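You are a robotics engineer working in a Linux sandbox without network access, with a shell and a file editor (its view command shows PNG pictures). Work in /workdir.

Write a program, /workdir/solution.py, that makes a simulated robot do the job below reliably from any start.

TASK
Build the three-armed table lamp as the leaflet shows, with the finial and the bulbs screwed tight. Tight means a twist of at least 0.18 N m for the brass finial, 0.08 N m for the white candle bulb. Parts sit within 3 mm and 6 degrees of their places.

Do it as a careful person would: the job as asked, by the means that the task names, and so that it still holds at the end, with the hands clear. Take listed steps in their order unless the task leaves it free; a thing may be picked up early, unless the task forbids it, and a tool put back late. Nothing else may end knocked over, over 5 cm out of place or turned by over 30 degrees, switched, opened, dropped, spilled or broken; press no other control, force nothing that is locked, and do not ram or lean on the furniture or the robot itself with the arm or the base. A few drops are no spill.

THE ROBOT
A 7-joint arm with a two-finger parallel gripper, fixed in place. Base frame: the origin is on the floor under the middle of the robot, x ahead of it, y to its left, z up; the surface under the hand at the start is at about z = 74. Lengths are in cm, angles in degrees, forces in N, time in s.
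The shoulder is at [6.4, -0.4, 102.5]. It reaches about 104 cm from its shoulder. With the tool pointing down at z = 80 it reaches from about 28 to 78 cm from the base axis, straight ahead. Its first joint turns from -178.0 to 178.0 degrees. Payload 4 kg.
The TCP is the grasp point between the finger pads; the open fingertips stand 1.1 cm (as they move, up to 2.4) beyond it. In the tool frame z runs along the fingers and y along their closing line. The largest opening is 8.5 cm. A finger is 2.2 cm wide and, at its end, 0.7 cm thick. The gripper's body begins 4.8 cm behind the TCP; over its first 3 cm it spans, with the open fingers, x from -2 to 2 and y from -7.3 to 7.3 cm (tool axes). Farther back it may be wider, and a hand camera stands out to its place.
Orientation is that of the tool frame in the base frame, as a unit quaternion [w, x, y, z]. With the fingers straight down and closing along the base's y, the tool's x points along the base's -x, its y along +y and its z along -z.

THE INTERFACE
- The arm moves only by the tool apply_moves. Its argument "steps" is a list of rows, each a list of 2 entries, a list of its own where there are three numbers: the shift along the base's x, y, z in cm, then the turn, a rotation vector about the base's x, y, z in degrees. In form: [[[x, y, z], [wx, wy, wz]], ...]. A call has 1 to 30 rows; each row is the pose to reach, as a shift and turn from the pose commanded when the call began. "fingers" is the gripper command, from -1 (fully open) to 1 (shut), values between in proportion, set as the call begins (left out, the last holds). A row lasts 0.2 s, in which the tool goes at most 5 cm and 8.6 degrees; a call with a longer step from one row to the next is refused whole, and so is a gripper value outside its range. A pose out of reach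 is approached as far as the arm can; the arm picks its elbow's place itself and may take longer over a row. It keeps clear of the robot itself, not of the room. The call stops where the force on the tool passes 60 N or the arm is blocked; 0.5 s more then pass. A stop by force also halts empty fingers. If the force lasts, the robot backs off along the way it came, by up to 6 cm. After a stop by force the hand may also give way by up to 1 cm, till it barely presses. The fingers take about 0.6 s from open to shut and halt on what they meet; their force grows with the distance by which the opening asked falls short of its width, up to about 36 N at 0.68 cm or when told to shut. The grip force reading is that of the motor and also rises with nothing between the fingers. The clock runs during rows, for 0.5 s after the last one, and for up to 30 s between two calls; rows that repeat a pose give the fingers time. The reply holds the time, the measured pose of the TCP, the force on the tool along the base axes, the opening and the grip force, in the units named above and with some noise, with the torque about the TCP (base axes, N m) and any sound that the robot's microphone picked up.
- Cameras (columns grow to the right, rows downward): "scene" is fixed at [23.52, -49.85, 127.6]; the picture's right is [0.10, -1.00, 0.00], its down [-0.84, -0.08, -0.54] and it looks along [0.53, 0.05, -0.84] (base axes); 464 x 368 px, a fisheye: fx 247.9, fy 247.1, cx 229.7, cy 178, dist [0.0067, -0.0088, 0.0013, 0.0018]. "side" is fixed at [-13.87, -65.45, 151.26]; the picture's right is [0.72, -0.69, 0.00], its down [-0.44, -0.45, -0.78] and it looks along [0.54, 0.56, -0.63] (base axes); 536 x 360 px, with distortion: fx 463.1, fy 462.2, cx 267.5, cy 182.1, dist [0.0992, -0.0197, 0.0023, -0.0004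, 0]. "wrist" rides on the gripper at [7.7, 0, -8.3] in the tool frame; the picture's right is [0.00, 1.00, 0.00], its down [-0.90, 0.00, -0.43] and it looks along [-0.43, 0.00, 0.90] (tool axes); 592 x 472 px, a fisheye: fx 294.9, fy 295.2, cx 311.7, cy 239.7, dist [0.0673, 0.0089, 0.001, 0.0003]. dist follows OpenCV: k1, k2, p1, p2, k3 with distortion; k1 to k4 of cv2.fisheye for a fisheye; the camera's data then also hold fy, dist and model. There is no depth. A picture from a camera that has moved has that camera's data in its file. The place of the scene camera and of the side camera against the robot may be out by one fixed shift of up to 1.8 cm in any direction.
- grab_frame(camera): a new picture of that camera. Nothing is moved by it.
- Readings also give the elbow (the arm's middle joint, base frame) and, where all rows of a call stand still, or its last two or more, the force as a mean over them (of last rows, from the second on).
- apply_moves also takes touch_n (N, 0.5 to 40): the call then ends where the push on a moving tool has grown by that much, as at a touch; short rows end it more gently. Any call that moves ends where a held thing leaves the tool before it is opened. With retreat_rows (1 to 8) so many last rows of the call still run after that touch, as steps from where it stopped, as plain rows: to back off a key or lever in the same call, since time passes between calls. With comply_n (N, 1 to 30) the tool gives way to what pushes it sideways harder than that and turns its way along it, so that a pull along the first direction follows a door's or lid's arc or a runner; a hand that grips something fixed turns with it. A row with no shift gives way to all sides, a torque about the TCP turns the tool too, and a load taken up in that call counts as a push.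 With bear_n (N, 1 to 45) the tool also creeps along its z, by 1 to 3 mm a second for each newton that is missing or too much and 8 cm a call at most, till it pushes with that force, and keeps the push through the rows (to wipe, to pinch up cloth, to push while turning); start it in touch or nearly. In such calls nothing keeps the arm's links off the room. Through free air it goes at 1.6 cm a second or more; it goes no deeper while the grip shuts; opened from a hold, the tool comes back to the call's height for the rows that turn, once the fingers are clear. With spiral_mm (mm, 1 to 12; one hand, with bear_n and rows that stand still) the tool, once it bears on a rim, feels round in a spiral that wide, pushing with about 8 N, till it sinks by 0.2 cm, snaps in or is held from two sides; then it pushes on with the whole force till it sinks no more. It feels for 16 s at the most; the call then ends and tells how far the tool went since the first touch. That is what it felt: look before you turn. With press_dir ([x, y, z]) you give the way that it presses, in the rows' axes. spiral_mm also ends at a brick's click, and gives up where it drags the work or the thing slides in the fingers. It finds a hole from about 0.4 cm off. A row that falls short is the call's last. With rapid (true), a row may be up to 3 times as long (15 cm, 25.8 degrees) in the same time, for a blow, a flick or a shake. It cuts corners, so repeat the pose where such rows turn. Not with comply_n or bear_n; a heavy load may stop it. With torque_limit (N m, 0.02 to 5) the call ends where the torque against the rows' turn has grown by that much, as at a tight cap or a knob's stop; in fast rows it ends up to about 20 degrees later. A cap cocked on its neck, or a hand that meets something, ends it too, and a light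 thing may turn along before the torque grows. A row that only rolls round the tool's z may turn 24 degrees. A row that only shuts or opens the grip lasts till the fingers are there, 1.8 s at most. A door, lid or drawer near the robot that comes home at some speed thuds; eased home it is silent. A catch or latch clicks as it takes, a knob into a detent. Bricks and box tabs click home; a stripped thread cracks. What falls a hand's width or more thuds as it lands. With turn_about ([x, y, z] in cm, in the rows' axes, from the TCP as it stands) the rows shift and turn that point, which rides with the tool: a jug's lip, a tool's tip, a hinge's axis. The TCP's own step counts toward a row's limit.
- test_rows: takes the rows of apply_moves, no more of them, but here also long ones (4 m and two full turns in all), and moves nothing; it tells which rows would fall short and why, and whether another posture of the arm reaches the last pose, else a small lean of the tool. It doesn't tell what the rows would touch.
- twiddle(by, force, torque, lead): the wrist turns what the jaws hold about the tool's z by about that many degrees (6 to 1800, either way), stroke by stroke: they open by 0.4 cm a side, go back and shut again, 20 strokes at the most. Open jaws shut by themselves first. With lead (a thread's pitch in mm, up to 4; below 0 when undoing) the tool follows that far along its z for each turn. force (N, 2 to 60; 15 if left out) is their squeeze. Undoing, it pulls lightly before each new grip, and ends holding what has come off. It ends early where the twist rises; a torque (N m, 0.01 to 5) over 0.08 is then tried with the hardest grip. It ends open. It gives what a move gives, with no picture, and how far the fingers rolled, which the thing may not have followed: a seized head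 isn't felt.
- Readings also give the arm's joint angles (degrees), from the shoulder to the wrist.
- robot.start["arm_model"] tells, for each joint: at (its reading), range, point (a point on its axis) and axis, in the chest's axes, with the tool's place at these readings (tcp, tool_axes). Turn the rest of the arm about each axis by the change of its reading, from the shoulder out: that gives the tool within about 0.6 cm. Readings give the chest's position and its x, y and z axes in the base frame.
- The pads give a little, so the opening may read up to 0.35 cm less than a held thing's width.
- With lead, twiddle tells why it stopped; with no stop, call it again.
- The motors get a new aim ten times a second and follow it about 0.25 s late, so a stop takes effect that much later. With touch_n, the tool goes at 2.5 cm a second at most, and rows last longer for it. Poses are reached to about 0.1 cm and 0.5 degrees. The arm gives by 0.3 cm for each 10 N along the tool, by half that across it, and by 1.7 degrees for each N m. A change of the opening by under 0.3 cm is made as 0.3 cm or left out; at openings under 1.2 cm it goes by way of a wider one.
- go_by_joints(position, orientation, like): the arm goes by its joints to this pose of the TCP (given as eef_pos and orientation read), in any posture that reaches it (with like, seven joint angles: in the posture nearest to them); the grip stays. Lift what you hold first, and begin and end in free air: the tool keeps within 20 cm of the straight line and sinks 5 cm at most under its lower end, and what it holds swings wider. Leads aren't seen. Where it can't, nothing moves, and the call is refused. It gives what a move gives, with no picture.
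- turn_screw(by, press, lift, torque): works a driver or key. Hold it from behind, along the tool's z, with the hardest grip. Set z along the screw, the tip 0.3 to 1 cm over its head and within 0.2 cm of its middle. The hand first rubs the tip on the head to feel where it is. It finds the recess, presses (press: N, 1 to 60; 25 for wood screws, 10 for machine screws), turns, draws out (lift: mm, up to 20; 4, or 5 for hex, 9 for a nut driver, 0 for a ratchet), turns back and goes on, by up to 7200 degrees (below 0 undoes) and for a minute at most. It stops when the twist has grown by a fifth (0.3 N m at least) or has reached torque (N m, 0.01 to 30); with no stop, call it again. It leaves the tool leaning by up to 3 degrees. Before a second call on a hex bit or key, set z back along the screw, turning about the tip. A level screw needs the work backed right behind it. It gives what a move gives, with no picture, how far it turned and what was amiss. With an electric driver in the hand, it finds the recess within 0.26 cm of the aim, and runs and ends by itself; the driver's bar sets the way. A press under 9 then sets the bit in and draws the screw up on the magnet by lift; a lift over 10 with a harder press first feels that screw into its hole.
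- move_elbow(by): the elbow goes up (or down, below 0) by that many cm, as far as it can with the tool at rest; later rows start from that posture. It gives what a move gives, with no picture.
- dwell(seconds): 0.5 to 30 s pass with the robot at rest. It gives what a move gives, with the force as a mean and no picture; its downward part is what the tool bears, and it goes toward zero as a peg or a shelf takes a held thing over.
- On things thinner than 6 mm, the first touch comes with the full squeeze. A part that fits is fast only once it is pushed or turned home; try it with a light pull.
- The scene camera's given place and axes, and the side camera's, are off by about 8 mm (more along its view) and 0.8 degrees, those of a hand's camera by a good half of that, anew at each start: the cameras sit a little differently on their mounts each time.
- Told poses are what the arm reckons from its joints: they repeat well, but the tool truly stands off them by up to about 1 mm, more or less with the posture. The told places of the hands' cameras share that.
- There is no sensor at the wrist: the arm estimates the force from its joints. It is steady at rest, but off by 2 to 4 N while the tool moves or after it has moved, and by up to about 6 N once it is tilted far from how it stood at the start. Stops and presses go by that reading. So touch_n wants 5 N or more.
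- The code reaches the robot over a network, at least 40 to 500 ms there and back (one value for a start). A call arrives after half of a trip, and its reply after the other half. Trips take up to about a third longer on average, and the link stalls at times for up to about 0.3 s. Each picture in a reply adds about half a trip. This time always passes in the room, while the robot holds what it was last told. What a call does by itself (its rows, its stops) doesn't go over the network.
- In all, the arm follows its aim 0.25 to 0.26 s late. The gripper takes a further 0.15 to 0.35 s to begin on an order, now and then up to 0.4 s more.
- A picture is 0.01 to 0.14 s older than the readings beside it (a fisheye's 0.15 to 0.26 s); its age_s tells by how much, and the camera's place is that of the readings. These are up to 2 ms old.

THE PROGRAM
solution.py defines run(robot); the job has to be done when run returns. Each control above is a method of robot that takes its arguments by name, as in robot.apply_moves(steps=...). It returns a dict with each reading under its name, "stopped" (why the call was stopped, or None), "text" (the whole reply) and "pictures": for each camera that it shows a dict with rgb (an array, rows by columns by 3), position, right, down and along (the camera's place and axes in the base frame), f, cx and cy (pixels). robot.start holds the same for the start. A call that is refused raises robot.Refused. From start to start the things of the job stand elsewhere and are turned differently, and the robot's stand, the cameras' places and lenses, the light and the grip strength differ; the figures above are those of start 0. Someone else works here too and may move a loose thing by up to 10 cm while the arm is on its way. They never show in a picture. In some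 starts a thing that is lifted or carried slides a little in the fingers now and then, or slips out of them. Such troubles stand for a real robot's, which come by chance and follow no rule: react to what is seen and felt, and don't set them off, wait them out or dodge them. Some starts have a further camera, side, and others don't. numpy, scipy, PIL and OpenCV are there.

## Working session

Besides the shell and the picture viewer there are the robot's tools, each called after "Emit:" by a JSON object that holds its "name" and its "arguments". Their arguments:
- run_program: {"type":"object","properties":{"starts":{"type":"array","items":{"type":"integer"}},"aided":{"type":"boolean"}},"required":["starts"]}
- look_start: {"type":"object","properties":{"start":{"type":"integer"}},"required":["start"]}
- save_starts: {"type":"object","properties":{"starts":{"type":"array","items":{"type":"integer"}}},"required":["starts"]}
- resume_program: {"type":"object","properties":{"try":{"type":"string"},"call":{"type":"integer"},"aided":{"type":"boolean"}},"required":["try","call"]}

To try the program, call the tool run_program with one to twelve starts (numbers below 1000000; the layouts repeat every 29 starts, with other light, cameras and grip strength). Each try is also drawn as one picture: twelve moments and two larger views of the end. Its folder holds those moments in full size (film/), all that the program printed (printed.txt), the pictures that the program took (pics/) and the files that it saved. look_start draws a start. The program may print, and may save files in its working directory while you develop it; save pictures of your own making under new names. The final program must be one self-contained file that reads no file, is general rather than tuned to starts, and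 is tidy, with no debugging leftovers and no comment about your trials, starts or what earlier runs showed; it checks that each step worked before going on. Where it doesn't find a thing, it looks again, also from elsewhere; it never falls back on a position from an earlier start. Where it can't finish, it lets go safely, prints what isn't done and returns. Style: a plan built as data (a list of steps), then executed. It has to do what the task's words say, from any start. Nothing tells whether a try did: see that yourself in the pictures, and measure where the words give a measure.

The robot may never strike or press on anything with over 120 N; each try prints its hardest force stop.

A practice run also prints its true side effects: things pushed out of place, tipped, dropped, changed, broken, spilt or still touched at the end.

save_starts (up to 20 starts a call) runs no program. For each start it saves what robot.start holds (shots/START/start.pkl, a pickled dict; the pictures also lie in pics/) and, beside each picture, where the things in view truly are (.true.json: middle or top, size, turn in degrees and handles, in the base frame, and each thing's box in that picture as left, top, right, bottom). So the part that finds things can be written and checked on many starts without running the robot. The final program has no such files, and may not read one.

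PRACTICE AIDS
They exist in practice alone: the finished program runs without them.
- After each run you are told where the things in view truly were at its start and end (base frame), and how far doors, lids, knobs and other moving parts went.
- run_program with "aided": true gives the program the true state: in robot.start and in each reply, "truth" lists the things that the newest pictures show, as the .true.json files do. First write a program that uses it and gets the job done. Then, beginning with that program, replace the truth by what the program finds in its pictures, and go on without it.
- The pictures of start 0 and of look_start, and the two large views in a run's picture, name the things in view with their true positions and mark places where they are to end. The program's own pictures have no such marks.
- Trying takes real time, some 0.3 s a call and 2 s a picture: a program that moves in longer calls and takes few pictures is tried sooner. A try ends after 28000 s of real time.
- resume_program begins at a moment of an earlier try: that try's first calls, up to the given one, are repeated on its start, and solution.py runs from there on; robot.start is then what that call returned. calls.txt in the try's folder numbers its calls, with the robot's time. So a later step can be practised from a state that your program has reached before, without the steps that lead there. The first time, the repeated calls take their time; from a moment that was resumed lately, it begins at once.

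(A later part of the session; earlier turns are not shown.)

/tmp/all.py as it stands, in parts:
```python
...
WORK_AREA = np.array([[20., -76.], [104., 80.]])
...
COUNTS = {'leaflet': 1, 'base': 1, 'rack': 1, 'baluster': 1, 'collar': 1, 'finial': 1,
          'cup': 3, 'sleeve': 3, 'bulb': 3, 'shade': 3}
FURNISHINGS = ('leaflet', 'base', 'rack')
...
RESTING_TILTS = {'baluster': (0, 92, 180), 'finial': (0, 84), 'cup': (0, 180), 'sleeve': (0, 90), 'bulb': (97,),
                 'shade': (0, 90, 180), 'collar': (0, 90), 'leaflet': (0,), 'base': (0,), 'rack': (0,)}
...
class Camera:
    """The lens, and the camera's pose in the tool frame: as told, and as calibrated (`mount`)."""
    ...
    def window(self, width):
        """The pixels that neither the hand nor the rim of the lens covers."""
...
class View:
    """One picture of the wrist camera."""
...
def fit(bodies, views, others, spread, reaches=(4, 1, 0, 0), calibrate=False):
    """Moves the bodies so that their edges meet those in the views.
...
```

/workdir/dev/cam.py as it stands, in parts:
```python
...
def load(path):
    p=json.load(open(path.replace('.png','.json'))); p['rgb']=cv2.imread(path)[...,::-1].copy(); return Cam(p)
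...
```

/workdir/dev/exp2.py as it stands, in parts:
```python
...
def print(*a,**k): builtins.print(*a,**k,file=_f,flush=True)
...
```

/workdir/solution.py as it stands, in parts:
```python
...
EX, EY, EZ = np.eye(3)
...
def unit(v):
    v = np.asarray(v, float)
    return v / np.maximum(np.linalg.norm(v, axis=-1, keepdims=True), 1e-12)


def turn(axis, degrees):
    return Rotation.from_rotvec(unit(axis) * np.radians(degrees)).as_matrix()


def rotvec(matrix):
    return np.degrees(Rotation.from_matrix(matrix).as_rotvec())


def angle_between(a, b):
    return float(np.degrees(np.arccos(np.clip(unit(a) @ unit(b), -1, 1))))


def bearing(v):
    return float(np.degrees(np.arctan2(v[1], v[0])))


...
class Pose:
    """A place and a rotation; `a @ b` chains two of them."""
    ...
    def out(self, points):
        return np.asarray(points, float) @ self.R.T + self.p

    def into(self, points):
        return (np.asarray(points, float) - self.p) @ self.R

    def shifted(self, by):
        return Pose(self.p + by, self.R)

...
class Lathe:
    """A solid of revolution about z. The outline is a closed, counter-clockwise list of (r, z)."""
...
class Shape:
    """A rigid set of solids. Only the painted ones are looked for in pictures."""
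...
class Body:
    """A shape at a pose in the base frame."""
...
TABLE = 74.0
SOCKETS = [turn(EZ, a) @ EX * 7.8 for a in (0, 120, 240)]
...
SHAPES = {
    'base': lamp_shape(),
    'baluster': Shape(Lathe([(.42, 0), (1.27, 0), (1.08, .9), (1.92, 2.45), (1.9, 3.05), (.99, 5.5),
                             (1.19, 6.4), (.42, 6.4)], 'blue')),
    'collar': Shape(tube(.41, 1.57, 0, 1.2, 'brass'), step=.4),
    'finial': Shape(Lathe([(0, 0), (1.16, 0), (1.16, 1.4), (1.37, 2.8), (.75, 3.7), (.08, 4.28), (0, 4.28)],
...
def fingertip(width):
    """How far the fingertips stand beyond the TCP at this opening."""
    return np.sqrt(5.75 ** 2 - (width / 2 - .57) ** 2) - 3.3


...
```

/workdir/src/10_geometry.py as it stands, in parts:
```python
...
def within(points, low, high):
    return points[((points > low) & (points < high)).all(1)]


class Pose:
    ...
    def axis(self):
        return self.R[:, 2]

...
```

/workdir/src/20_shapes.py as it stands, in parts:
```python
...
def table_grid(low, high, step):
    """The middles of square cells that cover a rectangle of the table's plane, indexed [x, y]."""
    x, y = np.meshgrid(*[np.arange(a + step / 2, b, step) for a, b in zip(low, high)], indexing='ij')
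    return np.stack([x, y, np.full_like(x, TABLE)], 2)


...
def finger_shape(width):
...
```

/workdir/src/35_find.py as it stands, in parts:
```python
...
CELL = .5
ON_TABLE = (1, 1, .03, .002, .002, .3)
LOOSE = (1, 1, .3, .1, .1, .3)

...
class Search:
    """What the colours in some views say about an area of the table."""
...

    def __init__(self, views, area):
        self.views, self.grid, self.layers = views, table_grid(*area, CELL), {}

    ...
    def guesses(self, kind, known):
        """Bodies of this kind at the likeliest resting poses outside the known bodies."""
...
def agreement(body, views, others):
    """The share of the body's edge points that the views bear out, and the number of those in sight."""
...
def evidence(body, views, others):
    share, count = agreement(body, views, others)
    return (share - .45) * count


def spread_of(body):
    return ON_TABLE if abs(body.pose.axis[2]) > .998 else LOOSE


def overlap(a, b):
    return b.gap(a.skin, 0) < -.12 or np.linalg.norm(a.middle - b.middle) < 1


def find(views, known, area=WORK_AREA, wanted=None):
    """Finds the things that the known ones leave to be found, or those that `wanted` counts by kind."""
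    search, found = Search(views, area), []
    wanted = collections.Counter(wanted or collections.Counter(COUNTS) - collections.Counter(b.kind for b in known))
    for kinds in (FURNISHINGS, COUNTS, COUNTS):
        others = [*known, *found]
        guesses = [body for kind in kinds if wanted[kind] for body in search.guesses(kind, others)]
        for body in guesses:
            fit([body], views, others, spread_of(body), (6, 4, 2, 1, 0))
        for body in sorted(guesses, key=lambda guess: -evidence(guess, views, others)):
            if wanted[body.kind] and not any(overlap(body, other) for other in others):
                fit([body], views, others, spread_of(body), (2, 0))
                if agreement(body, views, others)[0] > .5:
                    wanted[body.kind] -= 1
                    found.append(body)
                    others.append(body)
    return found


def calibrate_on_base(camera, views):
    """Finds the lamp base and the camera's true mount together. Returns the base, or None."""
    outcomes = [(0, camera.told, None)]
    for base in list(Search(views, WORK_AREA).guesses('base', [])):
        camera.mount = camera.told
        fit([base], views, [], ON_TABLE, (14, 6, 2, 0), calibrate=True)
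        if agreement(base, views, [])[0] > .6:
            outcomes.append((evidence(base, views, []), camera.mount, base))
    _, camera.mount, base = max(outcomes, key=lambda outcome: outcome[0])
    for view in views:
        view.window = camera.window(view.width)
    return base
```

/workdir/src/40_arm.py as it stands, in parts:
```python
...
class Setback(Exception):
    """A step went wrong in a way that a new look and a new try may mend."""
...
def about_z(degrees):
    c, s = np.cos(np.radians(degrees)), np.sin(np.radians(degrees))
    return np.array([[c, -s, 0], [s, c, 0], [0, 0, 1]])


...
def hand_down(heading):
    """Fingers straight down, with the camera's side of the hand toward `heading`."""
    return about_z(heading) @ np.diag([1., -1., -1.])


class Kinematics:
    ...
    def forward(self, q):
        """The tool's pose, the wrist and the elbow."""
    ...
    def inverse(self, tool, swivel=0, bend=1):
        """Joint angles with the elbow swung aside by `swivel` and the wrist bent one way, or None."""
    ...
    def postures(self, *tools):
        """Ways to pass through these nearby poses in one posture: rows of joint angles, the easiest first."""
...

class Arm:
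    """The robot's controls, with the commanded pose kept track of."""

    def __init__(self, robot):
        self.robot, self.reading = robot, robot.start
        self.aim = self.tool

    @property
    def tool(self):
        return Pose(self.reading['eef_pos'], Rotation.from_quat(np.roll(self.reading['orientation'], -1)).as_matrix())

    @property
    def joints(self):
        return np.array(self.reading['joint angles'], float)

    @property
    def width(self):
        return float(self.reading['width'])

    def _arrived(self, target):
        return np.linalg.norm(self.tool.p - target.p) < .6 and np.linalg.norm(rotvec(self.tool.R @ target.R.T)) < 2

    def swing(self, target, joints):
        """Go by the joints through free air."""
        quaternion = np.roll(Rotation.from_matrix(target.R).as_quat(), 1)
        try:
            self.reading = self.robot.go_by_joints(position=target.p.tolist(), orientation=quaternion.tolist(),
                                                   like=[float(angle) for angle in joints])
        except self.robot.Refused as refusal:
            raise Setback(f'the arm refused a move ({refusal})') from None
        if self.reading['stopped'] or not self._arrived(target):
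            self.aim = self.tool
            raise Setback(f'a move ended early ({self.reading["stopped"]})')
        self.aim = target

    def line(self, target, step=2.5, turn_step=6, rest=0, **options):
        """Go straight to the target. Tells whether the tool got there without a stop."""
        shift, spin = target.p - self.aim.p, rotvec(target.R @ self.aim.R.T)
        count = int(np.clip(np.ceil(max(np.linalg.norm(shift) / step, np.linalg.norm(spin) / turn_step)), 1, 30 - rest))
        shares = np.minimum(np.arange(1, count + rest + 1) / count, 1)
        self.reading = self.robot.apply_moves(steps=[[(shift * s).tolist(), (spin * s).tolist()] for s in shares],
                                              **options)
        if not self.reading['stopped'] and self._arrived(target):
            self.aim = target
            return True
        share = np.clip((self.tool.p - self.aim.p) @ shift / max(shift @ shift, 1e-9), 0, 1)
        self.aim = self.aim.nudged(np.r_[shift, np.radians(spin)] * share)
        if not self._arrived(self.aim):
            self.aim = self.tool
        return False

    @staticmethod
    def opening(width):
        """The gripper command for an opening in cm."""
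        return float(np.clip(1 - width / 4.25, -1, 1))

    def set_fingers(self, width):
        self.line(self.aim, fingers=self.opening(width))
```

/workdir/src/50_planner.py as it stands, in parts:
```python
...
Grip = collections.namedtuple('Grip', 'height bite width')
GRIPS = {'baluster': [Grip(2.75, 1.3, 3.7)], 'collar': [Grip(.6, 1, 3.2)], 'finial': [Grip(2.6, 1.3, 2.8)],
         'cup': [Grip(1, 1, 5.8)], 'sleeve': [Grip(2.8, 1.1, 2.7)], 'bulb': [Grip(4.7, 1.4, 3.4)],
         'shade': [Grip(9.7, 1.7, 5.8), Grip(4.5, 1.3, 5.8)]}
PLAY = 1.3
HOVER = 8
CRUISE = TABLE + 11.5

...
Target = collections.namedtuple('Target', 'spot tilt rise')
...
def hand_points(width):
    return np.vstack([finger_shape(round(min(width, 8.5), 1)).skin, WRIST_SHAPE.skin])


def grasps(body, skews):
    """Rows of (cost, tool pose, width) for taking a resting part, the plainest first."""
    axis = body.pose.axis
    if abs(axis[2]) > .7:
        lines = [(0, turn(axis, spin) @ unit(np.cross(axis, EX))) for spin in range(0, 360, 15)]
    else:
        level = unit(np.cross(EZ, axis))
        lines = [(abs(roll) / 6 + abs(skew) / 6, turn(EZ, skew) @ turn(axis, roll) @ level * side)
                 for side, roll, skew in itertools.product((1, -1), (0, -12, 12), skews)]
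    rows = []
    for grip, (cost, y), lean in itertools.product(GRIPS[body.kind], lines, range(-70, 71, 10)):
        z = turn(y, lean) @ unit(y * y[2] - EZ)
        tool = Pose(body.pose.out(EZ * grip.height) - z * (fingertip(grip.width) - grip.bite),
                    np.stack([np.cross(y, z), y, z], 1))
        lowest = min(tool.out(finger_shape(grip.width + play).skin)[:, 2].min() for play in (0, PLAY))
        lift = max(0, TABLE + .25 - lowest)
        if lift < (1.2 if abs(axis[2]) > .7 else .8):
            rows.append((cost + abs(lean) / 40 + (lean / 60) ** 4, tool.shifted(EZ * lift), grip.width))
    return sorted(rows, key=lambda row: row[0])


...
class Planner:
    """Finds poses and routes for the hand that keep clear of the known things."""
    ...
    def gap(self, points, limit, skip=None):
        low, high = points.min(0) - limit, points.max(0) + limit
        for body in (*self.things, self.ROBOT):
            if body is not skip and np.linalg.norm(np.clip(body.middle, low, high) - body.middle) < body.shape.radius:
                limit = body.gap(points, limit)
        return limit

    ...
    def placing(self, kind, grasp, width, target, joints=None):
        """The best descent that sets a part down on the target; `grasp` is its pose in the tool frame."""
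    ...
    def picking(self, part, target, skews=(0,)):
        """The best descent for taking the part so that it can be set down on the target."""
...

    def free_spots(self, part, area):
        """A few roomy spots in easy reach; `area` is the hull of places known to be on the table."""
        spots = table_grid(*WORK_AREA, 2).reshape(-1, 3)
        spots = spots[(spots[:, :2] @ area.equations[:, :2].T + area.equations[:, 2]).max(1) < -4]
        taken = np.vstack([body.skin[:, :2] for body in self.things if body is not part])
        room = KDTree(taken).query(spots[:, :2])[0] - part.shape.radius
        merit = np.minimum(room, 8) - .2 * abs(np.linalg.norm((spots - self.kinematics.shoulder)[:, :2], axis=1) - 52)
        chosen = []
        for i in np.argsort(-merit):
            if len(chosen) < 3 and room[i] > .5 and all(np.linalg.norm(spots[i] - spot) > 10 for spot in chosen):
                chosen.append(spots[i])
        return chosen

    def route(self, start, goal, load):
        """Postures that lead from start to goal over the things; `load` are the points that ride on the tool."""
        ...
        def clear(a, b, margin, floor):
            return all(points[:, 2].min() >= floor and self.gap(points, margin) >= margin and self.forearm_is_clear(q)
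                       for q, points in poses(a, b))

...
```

```bash
cd /workdir && python3 - <<'E'
s=open('src/50_planner.py').read()
s=s.replace("'bulb': [Grip(4.7, 1.4, 3.4)]","'bulb': [Grip(4.7, 1.4, 3.4), Grip(.7, .7, 1.2)]")
s=s.replace("(0, -12, 12), skews)","range(-36, 37, 12), skews)").replace("abs(roll) / 6 + abs(skew) / 6","abs(roll) / 8 + abs(skew) / 4")
s=s.replace("PLAY = 1.3","PLAY = 1.1")
s=s.replace("finger_shape(grip.width + play).skin","finger_shape(round(grip.width + play, 1)).skin")
s=s.replace("if lift < (1.2 if abs(axis[2]) > .7 else .8):","if lift < (1.2 if abs(axis[2]) > .7 else .6 * grip.bite) and lift * abs(y[2]) < .1:")
open('src/50_planner.py','w').write(s)
E
(timeout 570 python3 dev/t4.py 1 > /tmp/a.txt 2>&1 & timeout 570 python3 dev/t4.py 4 9 >/tmp/b.txt 2>&1; wait); cat /tmp/a.txt /tmp/b.txt; grep -h -i -m3 "twi\|rolled" runs/008_start0/out.txt runs/010_start0/out.txt | cut -c1-600; python3 - <<'E'
import pickle
for r in ('008','010'):
  for l in pickle.load(open(f'/workdir/runs/{r}_start0/log.pkl','rb')):
    if 'strokes' in l[2]: print({k:v for k,v in l[2].items() if k in('stopped','strokes','fingers rolled','width','eef_pos')})
E
```

```text
1 ba0.5/0/-0/32 co0.8/10/10/33 fi0.7/0/84/25 cu0.0/0/0/62 cu0.1/0/-0/23 cu0.3/0/-0/43 sl0.9/0/0/24 sl0.9/0/-0/32 sl0.9/0/0/24 bu1.0/0/-97/24 bu1.3/0/-99/44 BULB staged 97 0.3/0 skew 0 sh0.0/0/0/52 sh0.0/0/-0/12 sh0.4/0/0/24 30
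4 ba0.5/0/0/32 co0.6/0/0/22 fi1.2/10/73/33 cu0.0/0/-0/34 cu0.2/0/-0/42 cu0.4/10/-10/22 sl0.9/0/-0/32 sl2.3/20/20/33 sl3.8/40/40/34 bu0.6/10/-86/44 BULB staged 97 1.8/12 skew 0 BULB staged 97 4.5/31 skew 0 sh0.1/0/0/53 sh0.2/0/-0/23 sh0.5/20/20/13 23
9 ba0.6/0/-0/33 co0.7/0/-0/22 fi0.8/10/91/25 cu0.1/0/-0/63 cu0.2/0/-0/32 cu0.9/20/20/25 sl0.9/0/0/32 sl0.9/0/0/23 sl0.9/0/0/23 bu0.7/0/95/37 bu2.6/10/-85/74 BULB staged 97 3.2/24 skew 0 sh0.0/0/-0/33 sh0.1/0/0/12 sh0.0/0/0/22 28
tw 345.8 208 [52.98, -5.03, 90.88] F [-1.4, -0.9, -0.5] T [0.07, -0.29, 0.04] w 4.07 j [20, 34, 43, 96, -27, 60, -105] the twist at the wrist rose to the torque asked for {'fingers rolled': 321.0, 'strokes': 4} | [53.0, -5.0, 89.2] -92.0 0 | [54.3, -5.0, 81.1] -90.0 0
['strokes: 4', 'stopped: the twist at the wrist rose to the torque asked for']
tw 465.1 74 [49.15, -11.78, 88.43] F [-0.3, 0.9, -0.2] T [-0.15, -0.05, 0.24] w 4.88 j [18, 36, 51, 102, -33, 58, -124]  {'fingers rolled': 1030.0, 'strokes': 6} | [49.1, -11.8, 87.1] -87.0 0 | [54.3, -5.0, 81.1] -90.0 0
tw 479.5 87 [49.12, -11.8, 88.46] F [-0.8, 0.1, 0.2] T [-0.06, -0.13, 0.03] w 4.92 j [15, 34, 46, 102, -30, 56, -108] the twist at the wrist rose to the torque asked for {'fingers rolled': 32.0, 'strokes': 2} | [49.1, -11.8, 87.1] -129.0 0 | [54.3, -5.0, 81.1] -90.0 0
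{'stopped': 'the twist at the wrist rose to the torque asked for', 'eef_pos': [52.98, -5.03, 90.88], 'width': 4.07, 'fingers rolled': 321.0, 'strokes': 4}
{'stopped': None, 'eef_pos': [49.15, -11.78, 88.43], 'width': 4.88, 'fingers rolled': 1030.0, 'strokes': 6}
{'stopped': 'the twist at the wrist rose to the torque asked for', 'eef_pos': [49.12, -11.8, 88.46], 'width': 4.92, 'fingers rolled': 32.0, 'strokes': 2}
```

```bash
cd /workdir && python3 - <<'E'
s=open('src/40_arm.py').read()
a=s.index('class Arm:')
s=s[:a]+'''class Arm:
    """The robot's controls, with the latest readings."""

    def __init__(self, robot):
        self.robot, self.reading = robot, robot.start

    @property
    def tool(self):
        return Pose(self.reading['eef_pos'], Rotation.from_quat(np.roll(self.reading['orientation'], -1)).as_matrix())

    @property
    def joints(self):
        return np.array(self.reading['joint angles'], float)

    @property
    def width(self):
        return float(self.reading['width'])

    def call(self, control, **arguments):
        """Works one control and returns why it stopped, if it did."""
        try:
            self.reading = getattr(self.robot, control)(**arguments)
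        except self.robot.Refused as refusal:
            raise Setback(f'{control} was refused: {refusal}') from None
        return self.reading['stopped']

    def swing(self, target, joints):
        """Goes by the joints through free air."""
        quaternion = np.roll(Rotation.from_matrix(target.R).as_quat(), 1)
        stop = self.call('go_by_joints', position=target.p.tolist(), orientation=quaternion.tolist(),
                         like=joints.tolist())
        if stop or np.linalg.norm(self.tool.p - target.p) > 1:
            raise Setback(f'a move ended early: {stop}')

    def move(self, shift, spin=np.zeros(3), step=2.5, **options):
        """Goes straight by a shift (cm) and a turn (degrees). Tells whether it got there without a stop."""
        goal = self.tool.p + shift
        count = int(np.clip(np.ceil(max(np.linalg.norm(shift) / step, np.linalg.norm(spin) / 5)), 1, 30))
        rows = [[(shift * share).tolist(), (spin * share).tolist()] for share in np.arange(1, count + 1) / count]
        return not self.call('apply_moves', steps=rows, **options) and np.linalg.norm(self.tool.p - goal) < .6

    def go(self, shift, spin=np.zeros(3), **options):
        """A straight move that has to get there."""
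        if not self.move(shift, spin, **options):
            raise Setback(f'a straight move ended early: {self.reading["stopped"]}')

    def set_fingers(self, width):
        self.move(np.zeros(3), fingers=float(np.clip(1 - width / 4.25, -1, 1)))

'''
open('src/40_arm.py','w').write(s)

s=open('src/35_find.py').read()
a=s.index('def spread_of'); b=s.index('def overlap')
s=s[:a]+'''def settle(body, views, others, reach):
    """Fits a resting body, tilted or raised only where that is clearly better. Tells whether it is there."""
    fit([body], views, others, ON_TABLE, (reach, 1, 0))
    if body.kind not in FURNISHINGS:
        askew = copy.copy(body)
        fit([askew], views, others, LOOSE, (4, 2, 1, 0))
        if agreement(askew, views, others)[0] > agreement(body, views, others)[0] + .12:
            body.pose = askew.pose
    return agreement(body, views, others)[0] > PRESENT


'''+s[b:]
s=s.replace("fit([body], views, others, spread_of(body), (6, 4, 2, 1, 0))","fit([body], views, others, ON_TABLE, (6, 4, 2, 0))")
a=s.index("            if wanted[body.kind] and not any"); b=s.index("    return found")
s=s[:a]+'''            if (wanted[body.kind] and not any(overlap(body, other) for other in others)
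                    and settle(body, views, others, 2)):
                wanted[body.kind] -= 1
                found.append(body)
                others.append(body)
'''+s[b:]
s=s.replace('''def find(views, known, area=WORK_AREA, wanted=None):
    """Finds the things that the known ones leave to be found, or those that `wanted` counts by kind."""
    search, found = Search(views, area), []
    wanted = collections.Counter(wanted or collections.Counter(COUNTS) - collections.Counter(b.kind for b in known))
''','''def find(wanted, views, known):
    """Finds up to wanted[kind] things of each kind, besides the known ones."""
    search, found, wanted = Search(views), [], wanted.copy()
''')
s=s.replace("def __init__(self, views, area):","def __init__(self, views):").replace("table_grid(*area, CELL)","table_grid(*WORK_AREA, CELL)").replace("Search(views, WORK_AREA)","Search(views)")
s=s.replace("ON_TABLE = (1, 1, .03, .002, .002, .3)","PRESENT = .47\nON_TABLE = (1, 1, .003, .0002, .0002, .3)").replace("LOOSE = (1, 1, .3, .1, .1, .3)","LOOSE = (1, 1, .5, .2, .2, .3)")
s=s.replace("(share - .45) * count","(share - PRESENT) * count")
a=s.index('def calibrate_on_base')
s=s[:a]+'''def find_lamp(shape, views):
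    """Finds the lamp, built as far as `shape`, and the camera's true mount together. Returns the lamp, or None."""
    camera = views[0].camera
    outcomes = [(0, camera.mount, None)]
    for base in list(Search(views).guesses('base', [])):
        lamp, camera.mount = Body('base', base.pose, shape), outcomes[0][1]
        fit([lamp], views, [], ON_TABLE, (14, 6, 2, 0), calibrate=True)
        for third in (0, 120, 240):
            turned = Body('base', lamp.pose @ Pose(R=turn(EZ, third)), shape)
            outcomes.append((evidence(turned, views, []), camera.mount, turned))
    _, camera.mount, lamp = max(outcomes, key=lambda outcome: outcome[0])
    for view in views:
        view.window = camera.window(view.width)
    return lamp

'''
open('src/35_find.py','w').write(s)
s=open('src/50_planner.py').read()
s=s.replace("HOVER = 8","HOVER = 12")
open('src/50_planner.py','w').write(s)
E
cat > src/60_builder.py <<'E'

# ---------------------------------------------------------------- building

# A part's foot passes the `top` of its peg and comes to rest at `height`, both above the table.
Seat = collections.namedtuple('Seat', 'height top')
SEATS = {'baluster': Seat(5.5, 14.4), 'collar': Seat(11.9, 14.4), 'finial': Seat(13.85, 14.4), 'cup': Seat(6, 10.7),
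         'sleeve': Seat(6.5, 10.7), 'bulb': Seat(9.5, 10.7), 'shade': Seat(6.5, 17.5)}
# Screwing takes a part `travel` cm further down, by `pitch` mm a turn, until the twist is `torque` N m.
Thread = collections.namedtuple('Thread', 'travel pitch torque')
THREADS = {'finial': Thread(.78, 1.2, .24), 'bulb': Thread(.8, 2.6, .115)}
NEARLY_ON_TABLE = (1, 1, .05, .001, .001, .3)
# Sideways offsets at which a part that has landed on a rim is tried again.
HOPS = [np.zeros(3)] + [turn(EZ, angle) @ EX * radius for radius, count in ((.11, 6), (.22, 10))
                        for angle in np.arange(count) * 360 / count]


class Builder:
    """Keeps track of the things on the table and carries out the steps of the plan."""

    def __init__(self, robot):
        self.robot, self.arm = robot, Arm(robot)
        self.camera = Camera(robot.start['pictures']['wrist'], self.arm.tool)
        self.things, self.mounted, self.doubted = [], [], set()
        self.planner = Planner(robot.start, self.things)
        self.lamp = self.table_area = self.held = self.grasp = None

    # -- looking

    @property
    def bodies(self):
        return [*self.things, self.held] if self.held else self.things

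    def missing(self):
        return collections.Counter(COUNTS) - collections.Counter(body.kind for body in self.bodies + self.mounted)

    def look(self):
        self.arm.call('dwell', seconds=.5)
        view = View(self.camera, self.robot.grab_frame(camera='wrist')['pictures']['wrist'], self.arm.width)
        if self.held:
            self.held.pose = view.tool @ self.grasp
        return view

    def look_around(self, radius, azimuths):
        """Pictures from an arc high over the table, looking along it first one way and then the other."""
        kinematics, views = self.planner.kinematics, []
        for side in (1, -1) if self.arm.joints[6] > 0 else (-1, 1):
            for azimuth in side * np.array(azimuths):
                tool = Pose(kinematics.shoulder + about_z(azimuth) @ (radius, 0, 3.5), hand_down(azimuth + 90 * side))
                self.travel(kinematics.inverse(tool))
                views.append(self.look())
        return views

    def survey(self, step=None):
        """Finds every thing anew, with more views from elsewhere as long as one is missing."""
        views = []
        for radius, azimuths in ((55, (70, 45, 20, -5, -30)), (63, (55, 30, 5, -20)), (40, (60, 25, -10, -45))):
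            views += self.look_around(radius, azimuths)
            if self.held:
                self.drop_if_lost(views[-1])
            self.things[:] = [body for body in self.things if settle(body, views, self.bodies, 3)]
            if self.lamp not in self.things:
                lamp = find_lamp(self.lamp.shape if self.lamp else SHAPES['base'], views)
                if lamp is None:
                    continue
                self.lamp = lamp
                self.things.append(lamp)
            if step and self.missing()[step.kind]:
                part = Body(step.kind, self.seat_pose(step))
                if settle(part, views, self.bodies, 2):
                    self.things.append(part)
            self.things += find(self.missing(), views, self.bodies)
            if not self.missing():
                break
        if self.lamp not in self.things:
            raise Setback('the lamp base was not found')
        if self.table_area is None:
            fit(self.things, views, self.things, ON_TABLE, (1, 0), calibrate=True)
            self.table_area = ConvexHull(np.vstack([body.middle for body in self.things] + [self.lamp.skin])[:, :2])

    def check_surroundings(self, view, spot):
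        """Raises a setback when a thing near the spot is no longer where it was."""
        for body in self.things:
            if body not in self.doubted and np.linalg.norm((body.middle - spot)[:2]) < 22 + body.shape.radius:
                trial, others = copy.copy(body), [other for other in self.bodies if other is not body]
                fit([trial], [view], others, ON_TABLE, (3, 0))
                share, count = agreement(trial, [view], others)
                if count > 30 and share < .3:
                    self.doubted.add(body)
                    raise Setback(f'the {body.kind} seems to have moved')

    def refine(self, body, views, spread=ON_TABLE):
        """Fits a thing that should be about where it was."""
        fit([body], views, self.bodies, spread, (5, 2, 0, 0))
        if agreement(body, views[-1:], self.bodies)[0] < .4:
            raise Setback(f'the {body.kind} is not where it should be')

    def refine_lamp(self, views):
        pose = self.lamp.pose
        self.lamp.pose = Pose((*pose.p[:2], TABLE), about_z(bearing(pose.R[:, 0])))
        self.refine(self.lamp, views, NEARLY_ON_TABLE)

    def drop_if_lost(self, view):
        """Measures how the held part sits in the fingers, and forgets it if it is gone."""
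        trials = [Body(self.held.kind, self.held.pose.shifted(-EZ * slid)) for slid in (0, .7)]
        for trial in trials:
            fit([trial], [view], self.things, (.3, .3, .3, .1, .1, .1), (10, 5, 2, 0, 0))
        best = max(trials, key=lambda trial: evidence(trial, [view], self.things))
        if self.arm.width < .6:
            self.held = None
        elif agreement(best, [view], self.things)[0] > .4:
            self.held.pose, self.grasp = best.pose, view.tool.inverse() @ best.pose

    def look_at_held(self):
        kind, view = self.held.kind, self.look()
        self.drop_if_lost(view)
        if not self.held:
            raise Setback(f'the {kind} has slipped out of the fingers')
        return view

    # -- moving

    def travel(self, joints):
        load = hand_points(self.arm.width)[::3]
        if self.held:
            load = np.vstack([load, self.grasp.out(self.held.shape.skin)])
        for posture in self.planner.route(self.arm.joints, joints, load):
            self.arm.swing(self.planner.kinematics.forward(posture)[0], posture)

    def steer(self, now, goal, **options):
        """Goes straight from the pose `now`, as a picture gives it, to `goal`."""
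        self.arm.go(goal.p - now.p, rotvec(goal.R @ now.R.T), **options)

    def steer_held(self, view, foot, axis):
        """Brings the held part's foot to this point, with its axis along `axis`."""
        R = Rotation.align_vectors([axis], [self.held.pose.axis])[0].as_matrix() @ view.tool.R
        self.steer(view.tool, Pose(foot - R @ self.grasp.p, R), step=1)

    def held_height(self):
        return (self.arm.tool @ self.grasp).p[2]

    def lower(self, height, force=6):
        """Lowers the held part until it touches. Returns how far its foot stays above `height`."""
        self.arm.move(EZ * (height - .3 - self.held_height()), step=.25, touch_n=force)
        return self.held_height() - height

    def let_go(self, rise):
        part, self.held = self.held, None
        part.pose = self.arm.tool @ self.grasp
        self.things.append(part)
        self.arm.set_fingers(self.arm.width + PLAY)
        self.arm.go(EZ * rise, step=1)
        return part

    def back_off(self):
        """After a setback: rises clear of the things, as far as the arm can."""
        if self.arm.width < .6:
            self.held = None
        if not self.held:
            self.arm.set_fingers(self.arm.width + .5)
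        self.arm.move(EZ * np.clip(TABLE + 30 - self.arm.tool.p[2], 0, HOVER), step=1)

    # -- handling parts

    def pick(self, part, descent):
        planned = descent.tool.inverse() @ part.pose
        self.planner.failed.append(descent.tool)
        self.arm.set_fingers(descent.width + PLAY)
        self.travel(descent.joints)
        views = []
        for height in (HOVER / 2, 0):
            views.append(self.look())
            self.refine(part, views)
            self.check_surroundings(views[-1], part.middle)
            self.steer(views[-1].tool, (part.pose @ planned.inverse()).shifted(EZ * height), step=.5, touch_n=8)
        self.arm.set_fingers(0)
        view = self.look()
        if abs(self.arm.width - descent.width) > .8:
            raise Setback(f'the fingers closed to {self.arm.width:.1f} cm on the {part.kind}')
        fit([part], [view], self.things, (.3, .3, .02, .01, .01, .3), (10, 5, 2, 0, 0))
        self.things.remove(part)
        self.held, self.grasp = part, view.tool.inverse() @ part.pose
        self.arm.go(EZ * descent.rise, step=1)

    def stopovers(self, part):
        """Targets on the table from which the part could be taken afresh."""
        spots = self.planner.free_spots(part, self.table_area)
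        return [Target(spot, tilt, HOVER) for tilt in RESTING_TILTS[part.kind] for spot in spots]

    def set_down(self):
        """Puts the held part on a free spot of the table, upright if that can be done."""
        kind = self.held.kind
        for target in self.stopovers(self.held):
            descent = self.planner.placing(kind, self.grasp, self.arm.width, target, self.arm.joints)
            if descent:
                break
        else:
            raise Setback(f'there is no room to put the {kind} down')
        goal = descent.tool @ self.grasp
        self.travel(descent.joints)
        view = self.look_at_held()
        self.check_surroundings(view, target.spot)
        self.steer_held(view, goal.p + EZ * (HOVER - 2), goal.axis)
        if self.lower(goal.p[2]) > .8:
            raise Setback(f'the {kind} met something above the table')
        part = self.let_go(descent.rise)
        part.pose = goal
        self.refine(part, [self.look()])

    def set_aside(self, parts):
        """Moves one of the parts to a free spot in easy reach."""
        for part in parts:
            for target in self.stopovers(part):
                descent = self.planner.picking(part, target, (0, -15, 15, -30, 30))
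                if descent:
                    self.pick(part, descent)
                    return self.set_down()
        raise Setback('the hand cannot get at the part')

    def seat_pose(self, step):
        return self.lamp.pose @ Pose(step.peg + EZ * SEATS[step.kind].height)

    def seat_target(self, step):
        seat = SEATS[step.kind]
        return Target(self.seat_pose(step).p, 0, max(seat.top - seat.height + 3, 7))

    def seated_part(self, step):
        seat = self.seat_pose(step)
        return next((body for body in self.things if body.kind == step.kind and body.pose.axis[2] > .99
                     and within(seat.into([body.pose.p]), (-.3, -.3, -1.2), .3).size), None)

    def fetch(self, step):
        """Takes the handiest part of the kind. If none can go to its seat in one grip, moves one first."""
        parts = [body for body in self.things if body.kind == step.kind]
        if not parts:
            raise Setback(f'no {step.kind} was found')
        options = [(self.planner.picking(part, self.seat_target(step)), part) for part in parts]
        options = [option for option in options if option[0]]
        if not options:
            return self.set_aside(parts)
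        descent, part = min(options, key=lambda option: option[0].cost)
        self.pick(part, descent)

    def deliver(self, step):
        """Sets the held part on its seat. If this grip doesn't allow that, puts it down for another."""
        descent = self.planner.placing(step.kind, self.grasp, self.arm.width, self.seat_target(step), self.arm.joints)
        if not descent:
            return self.set_down()
        self.planner.failed.append(descent.tool)
        self.travel(descent.joints)
        seat, views = SEATS[step.kind], []
        for _ in range(4):
            views.append(self.look_at_held())
            self.refine_lamp(views[:1] + views[1:][-1:])
            foot = self.lamp.pose.out(step.peg + EZ * (seat.top + .7))
            if np.linalg.norm((foot - self.held.pose.p) * (1, 1, .2)) < .035:
                break
            self.steer_held(views[-1], foot, EZ)
        middle, height = self.arm.tool.p, self.seat_pose(step).p[2]
        for hop in HOPS:
            if hop.any():
                self.arm.go(EZ * .3)
                self.arm.go((middle + hop - self.arm.tool.p) * (1, 1, 0))
            if self.lower(height) < .22 or self.lower(height, 9) < .22:
                break
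        else:
            raise Setback(f'the {step.kind} does not go down on its seat')
        part = self.let_go(descent.rise)
        view = self.look()
        self.refine_lamp([view])
        part.pose = self.seat_pose(step)
        self.refine(part, [view])

    def screw_tight(self, step, part):
        thread, grip = THREADS[step.kind], GRIPS[step.kind][0]
        lift = EZ * (grip.height + fingertip(grip.width) - 1.5)
        descent = self.planner.twisting(part, part.pose.p + lift, grip.width)
        if not descent:
            raise Setback(f'the hand cannot get over the {step.kind}')
        self.planner.failed.append(descent.tool)
        self.arm.set_fingers(grip.width + PLAY)
        self.travel(descent.joints)
        view = self.look()
        self.refine_lamp([view])
        self.refine(part, [view])
        self.steer(view.tool, Pose(self.seat_pose(step).p + lift, descent.tool.R), step=.5, touch_n=8)
        for _ in range(6):
            stop = self.arm.call('twiddle', by=1800, force=20, torque=thread.torque, lead=thread.pitch)
            if stop:
                break
        self.arm.go(EZ * descent.rise, step=1)
        if 'torque' not in (stop or ''):
            raise Setback(f'the {step.kind} did not come tight: {stop}')
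        view = self.look()
        self.refine_lamp([view])
        loose, tight = (Body(step.kind, self.seat_pose(step).shifted(-EZ * sunk)) for sunk in (0, thread.travel))
        if agreement(tight, [view], [self.lamp])[0] < agreement(loose, [view], [self.lamp])[0]:
            raise Setback(f'the {step.kind} has not gone down its thread')

    # -- the steps of the plan

    def install(self, step):
        while not self.seated_part(step):
            if self.held and self.held.kind != step.kind:
                self.set_down()
            elif self.held:
                self.deliver(step)
            else:
                self.fetch(step)
        part = self.seated_part(step)
        at = step.peg + EZ * SEATS[step.kind].height
        if step.kind in THREADS:
            self.screw_tight(step, part)
            at -= EZ * THREADS[step.kind].travel
        self.things.remove(part)
        self.mounted.append(Body(step.kind, Pose(at)))
        self.lamp.shape = Shape(*self.lamp.shape.solids, *[Lathe(s.a, s.paint, at) for s in part.shape.solids])

    def draw_lamp_near(self, step):
        """Slides the lamp by its rod toward the robot if the upright hand couldn't reach a bulb."""
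        lamp = self.lamp
        pull = self.planner.pull_needed(lamp)
        if not pull.any():
            return
        path = np.vstack([lamp.skin + pull * share for share in (.5, 1)])
        for part in [body for body in self.things if body.kind in SEATS and body.gap(path, .7) < .7]:
            self.set_aside([part])
        tools = [Pose(lamp.pose.out(EZ * 11), hand_down(bearing(pull) + side)) for side in (90, -90, 60, -60, 0)]
        descent = next(filter(None, (self.planner.descent(tool, 1.4, 8) for tool in tools)), None)
        if not descent:
            raise Setback('the hand cannot get at the rod')
        self.arm.set_fingers(descent.width + PLAY)
        self.travel(descent.joints)
        view = self.look()
        self.refine_lamp([view])
        self.steer(view.tool, Pose(lamp.pose.out(EZ * 11), descent.tool.R), step=.5, touch_n=8)
        self.arm.set_fingers(0)
        before = self.arm.tool.p
        self.arm.move(pull, step=.3)
        self.arm.set_fingers(descent.width + PLAY)
        lamp.pose = lamp.pose.shifted(self.arm.tool.p - before)
        self.arm.move(EZ * descent.rise, step=1)
        view = self.look()
        fit([lamp], [view], self.things, ON_TABLE, (16, 8))
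        self.refine_lamp([view])

    def finish(self, step):
        kinematics = self.planner.kinematics
        self.travel(kinematics.inverse(Pose(kinematics.shoulder + (38, 0, 8), hand_down(0))))

    def carry_out(self, step):
        """Does one step, with a new look and a new try after each setback. Tells whether it is done."""
        self.doubted.clear()
        self.planner.failed.clear()
        for attempt in range(5):
            try:
                if attempt:
                    self.back_off()
                    self.survey(step)
                step.action(self, step)
                return True
            except Setback as setback:
                print(f'{step.name}: {setback}')
        return False


# ---------------------------------------------------------------- the plan

Step = collections.namedtuple('Step', 'name action kind peg', defaults=(None, None))
PLAN = [
    Step('find the parts', Builder.survey),
    Step('bring the lamp within reach', Builder.draw_lamp_near),
    *[Step(f'fit the {kind}', Builder.install, kind, np.zeros(3)) for kind in ('baluster', 'collar', 'finial')],
    *[Step(f'fit {kind} {number}', Builder.install, kind, socket)
      for kind in ('cup', 'sleeve', 'bulb', 'shade') for number, socket in enumerate(SOCKETS, 1)],
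    Step('stand clear', Builder.finish),
]


def run(robot):
    builder = Builder(robot)
    for index, step in enumerate(PLAN):
        if not builder.carry_out(step):
            print('Not done:', ', '.join(rest.name for rest in PLAN[index:]))
            return
    print('The lamp is built.')
E
python3 - <<'E'
s=open('/workdir/src/50_planner.py').read()
s=s.replace('''    def free_spots(''','''    def twisting(self, part, point, width):
        """The best descent of the upright hand to this point, over a part that is to be screwed in."""
        found = filter(None, (self.descent(Pose(point, hand_down(heading)), width, TWIST_RISE, part)
                              for heading in range(0, 360, 15)))
        return min(found, key=lambda descent: descent.cost - descent.joints[6] / 100, default=None)

    def pull_needed(self, lamp):
        """The shift of the lamp toward the robot that lets the upright hand get over each bulb."""
        inward = unit((self.kinematics.shoulder - lamp.pose.p) * (1, 1, 0))
        over_bulbs = lamp.pose.out(SOCKETS) + EZ * (15.3 + TWIST_RISE)
        for distance in np.arange(0, 20, .25):
            if all(self.kinematics.postures(Pose(point + inward * distance, hand_down(0))) for point in over_bulbs):
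                break
        return inward * (distance + .7) * (distance > 0)

    def free_spots(''')
s=s.replace("CRUISE = ","TWIST_RISE = 6.5\nCRUISE = ")
open('/workdir/src/50_planner.py','w').write(s)
E
cat > src/90_dev.py <<'E'


# ==== development hooks
import pickle, builtins, time, traceback, sys
_f = open('out.txt', 'w'); _t0 = time.time(); _log = open('log.pkl', 'wb'); _n = [0, 0]
def _say(*a): builtins.print(*a, file=_f, flush=True)
def print(*a): _say('PRINT', *a); builtins.print(str(' '.join(map(str, a)))[:110])
np.set_printoptions(suppress=True, precision=2, linewidth=220)
def _wrap(cls, name, after=None, before=None):
    old = getattr(cls, name)
    def new(self, *a, **k):
        if before: before(self, *a, **k)
        r = old(self, *a, **k)
        if after: after(self, r, *a, **k)
        return r
    setattr(cls, name, new)
def _pose(p): return (p.p, p.R)
def _after_call(self, r, control, **k):
    _n[0] += 1; o = self.reading
    known = ('stopped', 'text', 'time_s', 'eef_pos', 'orientation', 'contact_force', 'ft_torque', 'width', 'grasp_force', 'joint angles', 'elbow', "joints allow a turn about the tool's z of", 'chest position', 'chest axes', 'truth', 'pictures', 'mean force', 'arm_model')
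    extra = {a: v for a, v in o.items() if a not in known and not a.startswith('stopped')}
    if control != 'dwell' or r or 'sound' in str(extra):
        _say(f'   c{_n[0]}', control[:5], o['time_s'], o['eef_pos'], np.round(k['steps'][-1], 2).ravel().tolist() if 'steps' in k else '', 'F', o['contact_force'], 'w', o['width'], 'j', np.round(o['joint angles']).astype(int).tolist(), ('STOP ' + r[:170]) if r else '', extra or '')
_wrap(Arm, 'call', _after_call)
_View = View.__init__
def _view(self, camera, picture, width): _View(self, camera, picture, width); self.picture = picture
View.__init__ = _view
def _after_look(self, v):
    _n[0] += 1; p = dict(v.picture); p['rgb'] = cv2.imencode('.png', p['rgb'])[1]; del v.picture
    who = [f.name for f in traceback.extract_stack() if f.name not in ('new', '_after_look', 'look_at_held')][-1]
    pickle.dump(dict(who=who, picture=p, width=v.width, told=_pose(self.camera.told), mount=_pose(self.camera.mount), things=[(b.kind, *_pose(b.pose)) for b in self.things], held=self.held and (self.held.kind, *_pose(self.held.pose)), mounted=[(b.kind, b.pose.p) for b in self.mounted], joints=self.arm.joints, truth=self.arm.reading.get('truth'), call=_n[0]), _log); _log.flush()
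    if who != 'look_around': _say(f'   c{_n[0]} view {_n[1]} {who}')
    _n[1] += 1
_wrap(Builder, 'look', _after_look)
_refine = Builder.refine
def _ref(self, body, views, *a, **k):
    p = body.middle
    try: _refine(self, body, views, *a, **k)
    finally: _say('      refine', body.kind, body.middle - p, np.array(agreement(body, views[-1:], self.bodies)))
Builder.refine = _ref
def _held(self, r, view, *a):
    if self.held: _say('      held', self.held.kind, self.grasp.p, np.degrees(self.grasp.axis), np.array(agreement(self.held, [view], self.things)))
_wrap(Builder, 'drop_if_lost', _held)
_wrap(Builder, 'pick', lambda s, r, p, d: _say('      grasp', s.grasp.p, np.degrees(s.grasp.axis)), lambda s, p, d: _say('  pick', p.kind, p.middle, p.pose.axis, 'cost %.1f lean %.0f' % (d.cost, angle_between(d.tool.axis, -EZ))))
_wrap(Builder, 'lower', lambda s, r, *a, **k: _say('      lower', s.held.kind, round(r, 2)))
_wrap(Builder, 'carry_out', None, lambda s, st: _say('STEP', st.name, 'c%d' % _n[0], s.arm.reading['time_s'], int(time.time() - _t0), int(time.process_time())))
for _name in ('set_down', 'deliver', 'screw_tight', 'look_around'): _wrap(Builder, _name, None, lambda s, *a, _name=_name: _say('  ' + _name, 'view', _n[1]))
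_find = find
def find(*a, **k):
    r = _find(*a, **k); _say('  found', [(b.kind, b.middle.round(1).tolist(), round(angle_between(b.pose.axis, EZ))) for b in r]); return r
_run = run
def run(robot):
    try: _run(robot)
    except Exception: _say(traceback.format_exc()); raise
    _say('END', int(time.time() - _t0), int(time.process_time()))
E
cat > build.sh <<'E'
#!/bin/sh
cd /workdir
if [ "$1" = final ]; then cat src/[1-8]*.py > solution.py; else cat src/[1-9]*.py > solution.py; fi
python3 -m py_compile solution.py && wc -l solution.py
E
chmod +x build.sh; ./build.sh
```

```text
1394 solution.py
```

Emit:
{"name": "run_program", "arguments": {"starts": [0,6], "aided": true}}

```text
start 0: the program ran to its end; ended at 1530 s after 830 calls; force stops 0; side effects: wr lamp bulb is still touched; picture: runs/012_start0/film.png
truly, at the start (base frame, cm): cream lamp base middle [54.3, -5.0, 81.1], turned -90.0 degrees; blue china baluster middle [68.7, -28.0, 77.2], turned -107.0 degrees; brass collar middle [34.1, -11.0, 74.6], turned -135.0 degrees; brass shade cup middle [35.2, 14.5, 74.7], turned 2.0 degrees; cream candle sleeve middle [64.3, -44.2, 75.9], turned -107.0 degrees; pink tulip shade middle [72.3, 29.0, 78.9], turned -150.0 degrees; brass shade cup middle [41.1, 28.7, 74.7], turned -171.0 degrees; cream candle sleeve middle [48.1, -19.2, 75.9], turned -178.0 degrees; pink tulip shade middle [31.7, 1.5, 78.9], turned -153.0 degrees; brass shade cup middle [52.9, 30.8, 74.7], turned 21.0 degrees; cream candle sleeve middle [33.3, -19.7, 75.9], turned 150.0 degrees; pink tulip shade middle [46.0, 12.4, 78.9], turned 32.0 degrees; brass finial middle [33.7, -28.4, 75.4], turned -122.0 degrees; white candle bulb middle [41.5, -37.0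, 75.6], turned 26.0 degrees; white candle bulb middle [41.8, -6.8, 75.6], turned -140.0 degrees; white candle bulb middle [50.9, -52.5, 75.6], turned -94.0 degrees
truly, at the end (base frame, cm): cream lamp base middle [54.4, -4.9, 81.1], turned -89.0 degrees; blue china baluster middle [53.1, -4.9, 82.7], turned -90.0 degrees; brass collar middle [53.2, -4.9, 86.5], turned -120.0 degrees; brass shade cup middle [49.3, -11.7, 80.7], turned -12.0 degrees; cream candle sleeve middle [49.4, -11.7, 82.4], turned -90.0 degrees; pink tulip shade middle [72.3, 29.0, 78.9], turned -150.0 degrees; brass shade cup middle [49.1, 1.7, 80.7], turned 130.0 degrees; cream candle sleeve middle [49.1, 1.7, 82.4], turned -132.0 degrees; pink tulip shade middle [31.7, 1.5, 78.9], turned -153.0 degrees; brass shade cup middle [60.9, -4.8, 80.7], turned 37.0 degrees; cream candle sleeve middle [60.9, -4.8, 82.4], turned -179.0 degrees; pink tulip shade middle [46.0, 12.4, 78.9], turned 32.0 degrees; brass finial middle [53.1, -4.9, 89.2], turned -114.0 degrees; white candle bulb middle [65.4, -4.6, 99.5], turned -177.0 degrees; white candle bulb middle [41.8, -6.8, 75.6], turned -140.0 degrees; white candle bulb middle [60.9, -4.8, 87.1], turned -125.0 degrees
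fit the finial: the finial is not where it should be
fit cup 1: the cup does not go down on its seat
fit bulb 1: the bulb does not go down on its seat
fit bulb 2: go_by_joints was refused: it found no way there; nothing moved
fit bulb 2: go_by_joints was refused: it found no way there; nothing moved
fit bulb 2: go_by_joints was refused: it found no way there; nothing moved
fit bulb 2: go_by_joints was refused: it found no way there; nothing moved
fit bulb 2: go_by_joints was refused: it found no way there; nothing moved
Not done: fit bulb 2, fit bulb 3, fit shade 1, fit shade 2, fit shade 3, stand clear

start 6: the program ran to its end; ended at 1693 s after 734 calls; force stops 0; side effects: wr lamp bulb is still touched; picture: runs/012_start6/film.png
truly, at the start (base frame, cm): cream lamp base middle [62.4, -0.8, 81.1], turned -81.0 degrees; blue china baluster middle [47.9, -18.6, 77.2], turned 64.0 degrees; brass collar middle [69.1, -31.3, 74.6], turned -50.0 degrees; brass shade cup middle [70.7, 16.7, 74.7], turned 122.0 degrees; cream candle sleeve middle [51.3, -40.0, 75.9], turned 160.0 degrees; pink tulip shade middle [60.3, 26.2, 78.9], turned -125.0 degrees; brass shade cup middle [41.0, 9.8, 74.7], turned -42.0 degrees; cream candle sleeve middle [44.2, -26.8, 75.9], turned 113.0 degrees; pink tulip shade middle [51.4, 16.0, 78.9], turned 154.0 degrees; brass shade cup middle [50.1, 28.9, 74.7], turned -71.0 degrees; cream candle sleeve middle [49.8, -28.2, 75.9], turned -80.0 degrees; pink tulip shade middle [40.5, 22.9, 78.9], turned 115.0 degrees; brass finial middle [67.2, -20.0, 75.4], turned -142.0 degrees; white candle bulb middle [40.7, -41.4, 75.6], turned 37.0 degrees; white candle bulb middle [39.5, -28.8, 75.6], turned 15.0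 degrees; white candle bulb middle [61.2, -47.0, 75.6], turned 68.0 degrees
truly, at the end (base frame, cm): cream lamp base middle [62.5, -0.8, 81.1], turned -80.0 degrees; blue china baluster middle [61.2, -1.1, 82.7], turned 96.0 degrees; brass collar middle [61.2, -1.1, 86.5], turned -20.0 degrees; brass shade cup middle [58.5, -8.4, 80.7], turned 137.0 degrees; cream candle sleeve middle [68.9, 0.3, 82.4], turned -152.0 degrees; pink tulip shade middle [60.3, 26.2, 78.9], turned -125.0 degrees; brass shade cup middle [56.1, 4.9, 80.7], turned -56.0 degrees; cream candle sleeve middle [56.3, 4.9, 82.4], turned 100.0 degrees; pink tulip shade middle [51.4, 16.0, 78.9], turned 154.0 degrees; brass shade cup middle [68.9, 0.3, 80.7], turned -145.0 degrees; cream candle sleeve middle [58.5, -8.3, 82.4], turned -34.0 degrees; pink tulip shade middle [40.5, 22.9, 78.9], turned 115.0 degrees; brass finial middle [61.2, -1.0, 89.2], turned -134.0 degrees; white candle bulb middle [58.5, -8.3, 87.1], turned -125.0 degrees; white candle bulb middle [68.9, 0.3, 87.1], turned 70.0 degrees; white candle bulb middle [45.1, 23.8, 92.4], turned -94.0 degrees
fit bulb 1: go_by_joints was refused: it found no way there; nothing moved
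fit bulb 1: go_by_joints was refused: it found no way there; nothing moved
fit bulb 1: the base is not where it should be
fit bulb 3: go_by_joints was refused: it found no way there; nothing moved
fit bulb 3: go_by_joints was refused: it found no way there; nothing moved
fit bulb 3: go_by_joints was refused: it found no way there; nothing moved
fit bulb 3: go_by_joints was refused: it found no way there; nothing moved
fit bulb 3: go_by_joints was refused: it found no way there; nothing moved
Not done: fit bulb 3, fit shade 1, fit shade 2, fit shade 3, stand clear
```

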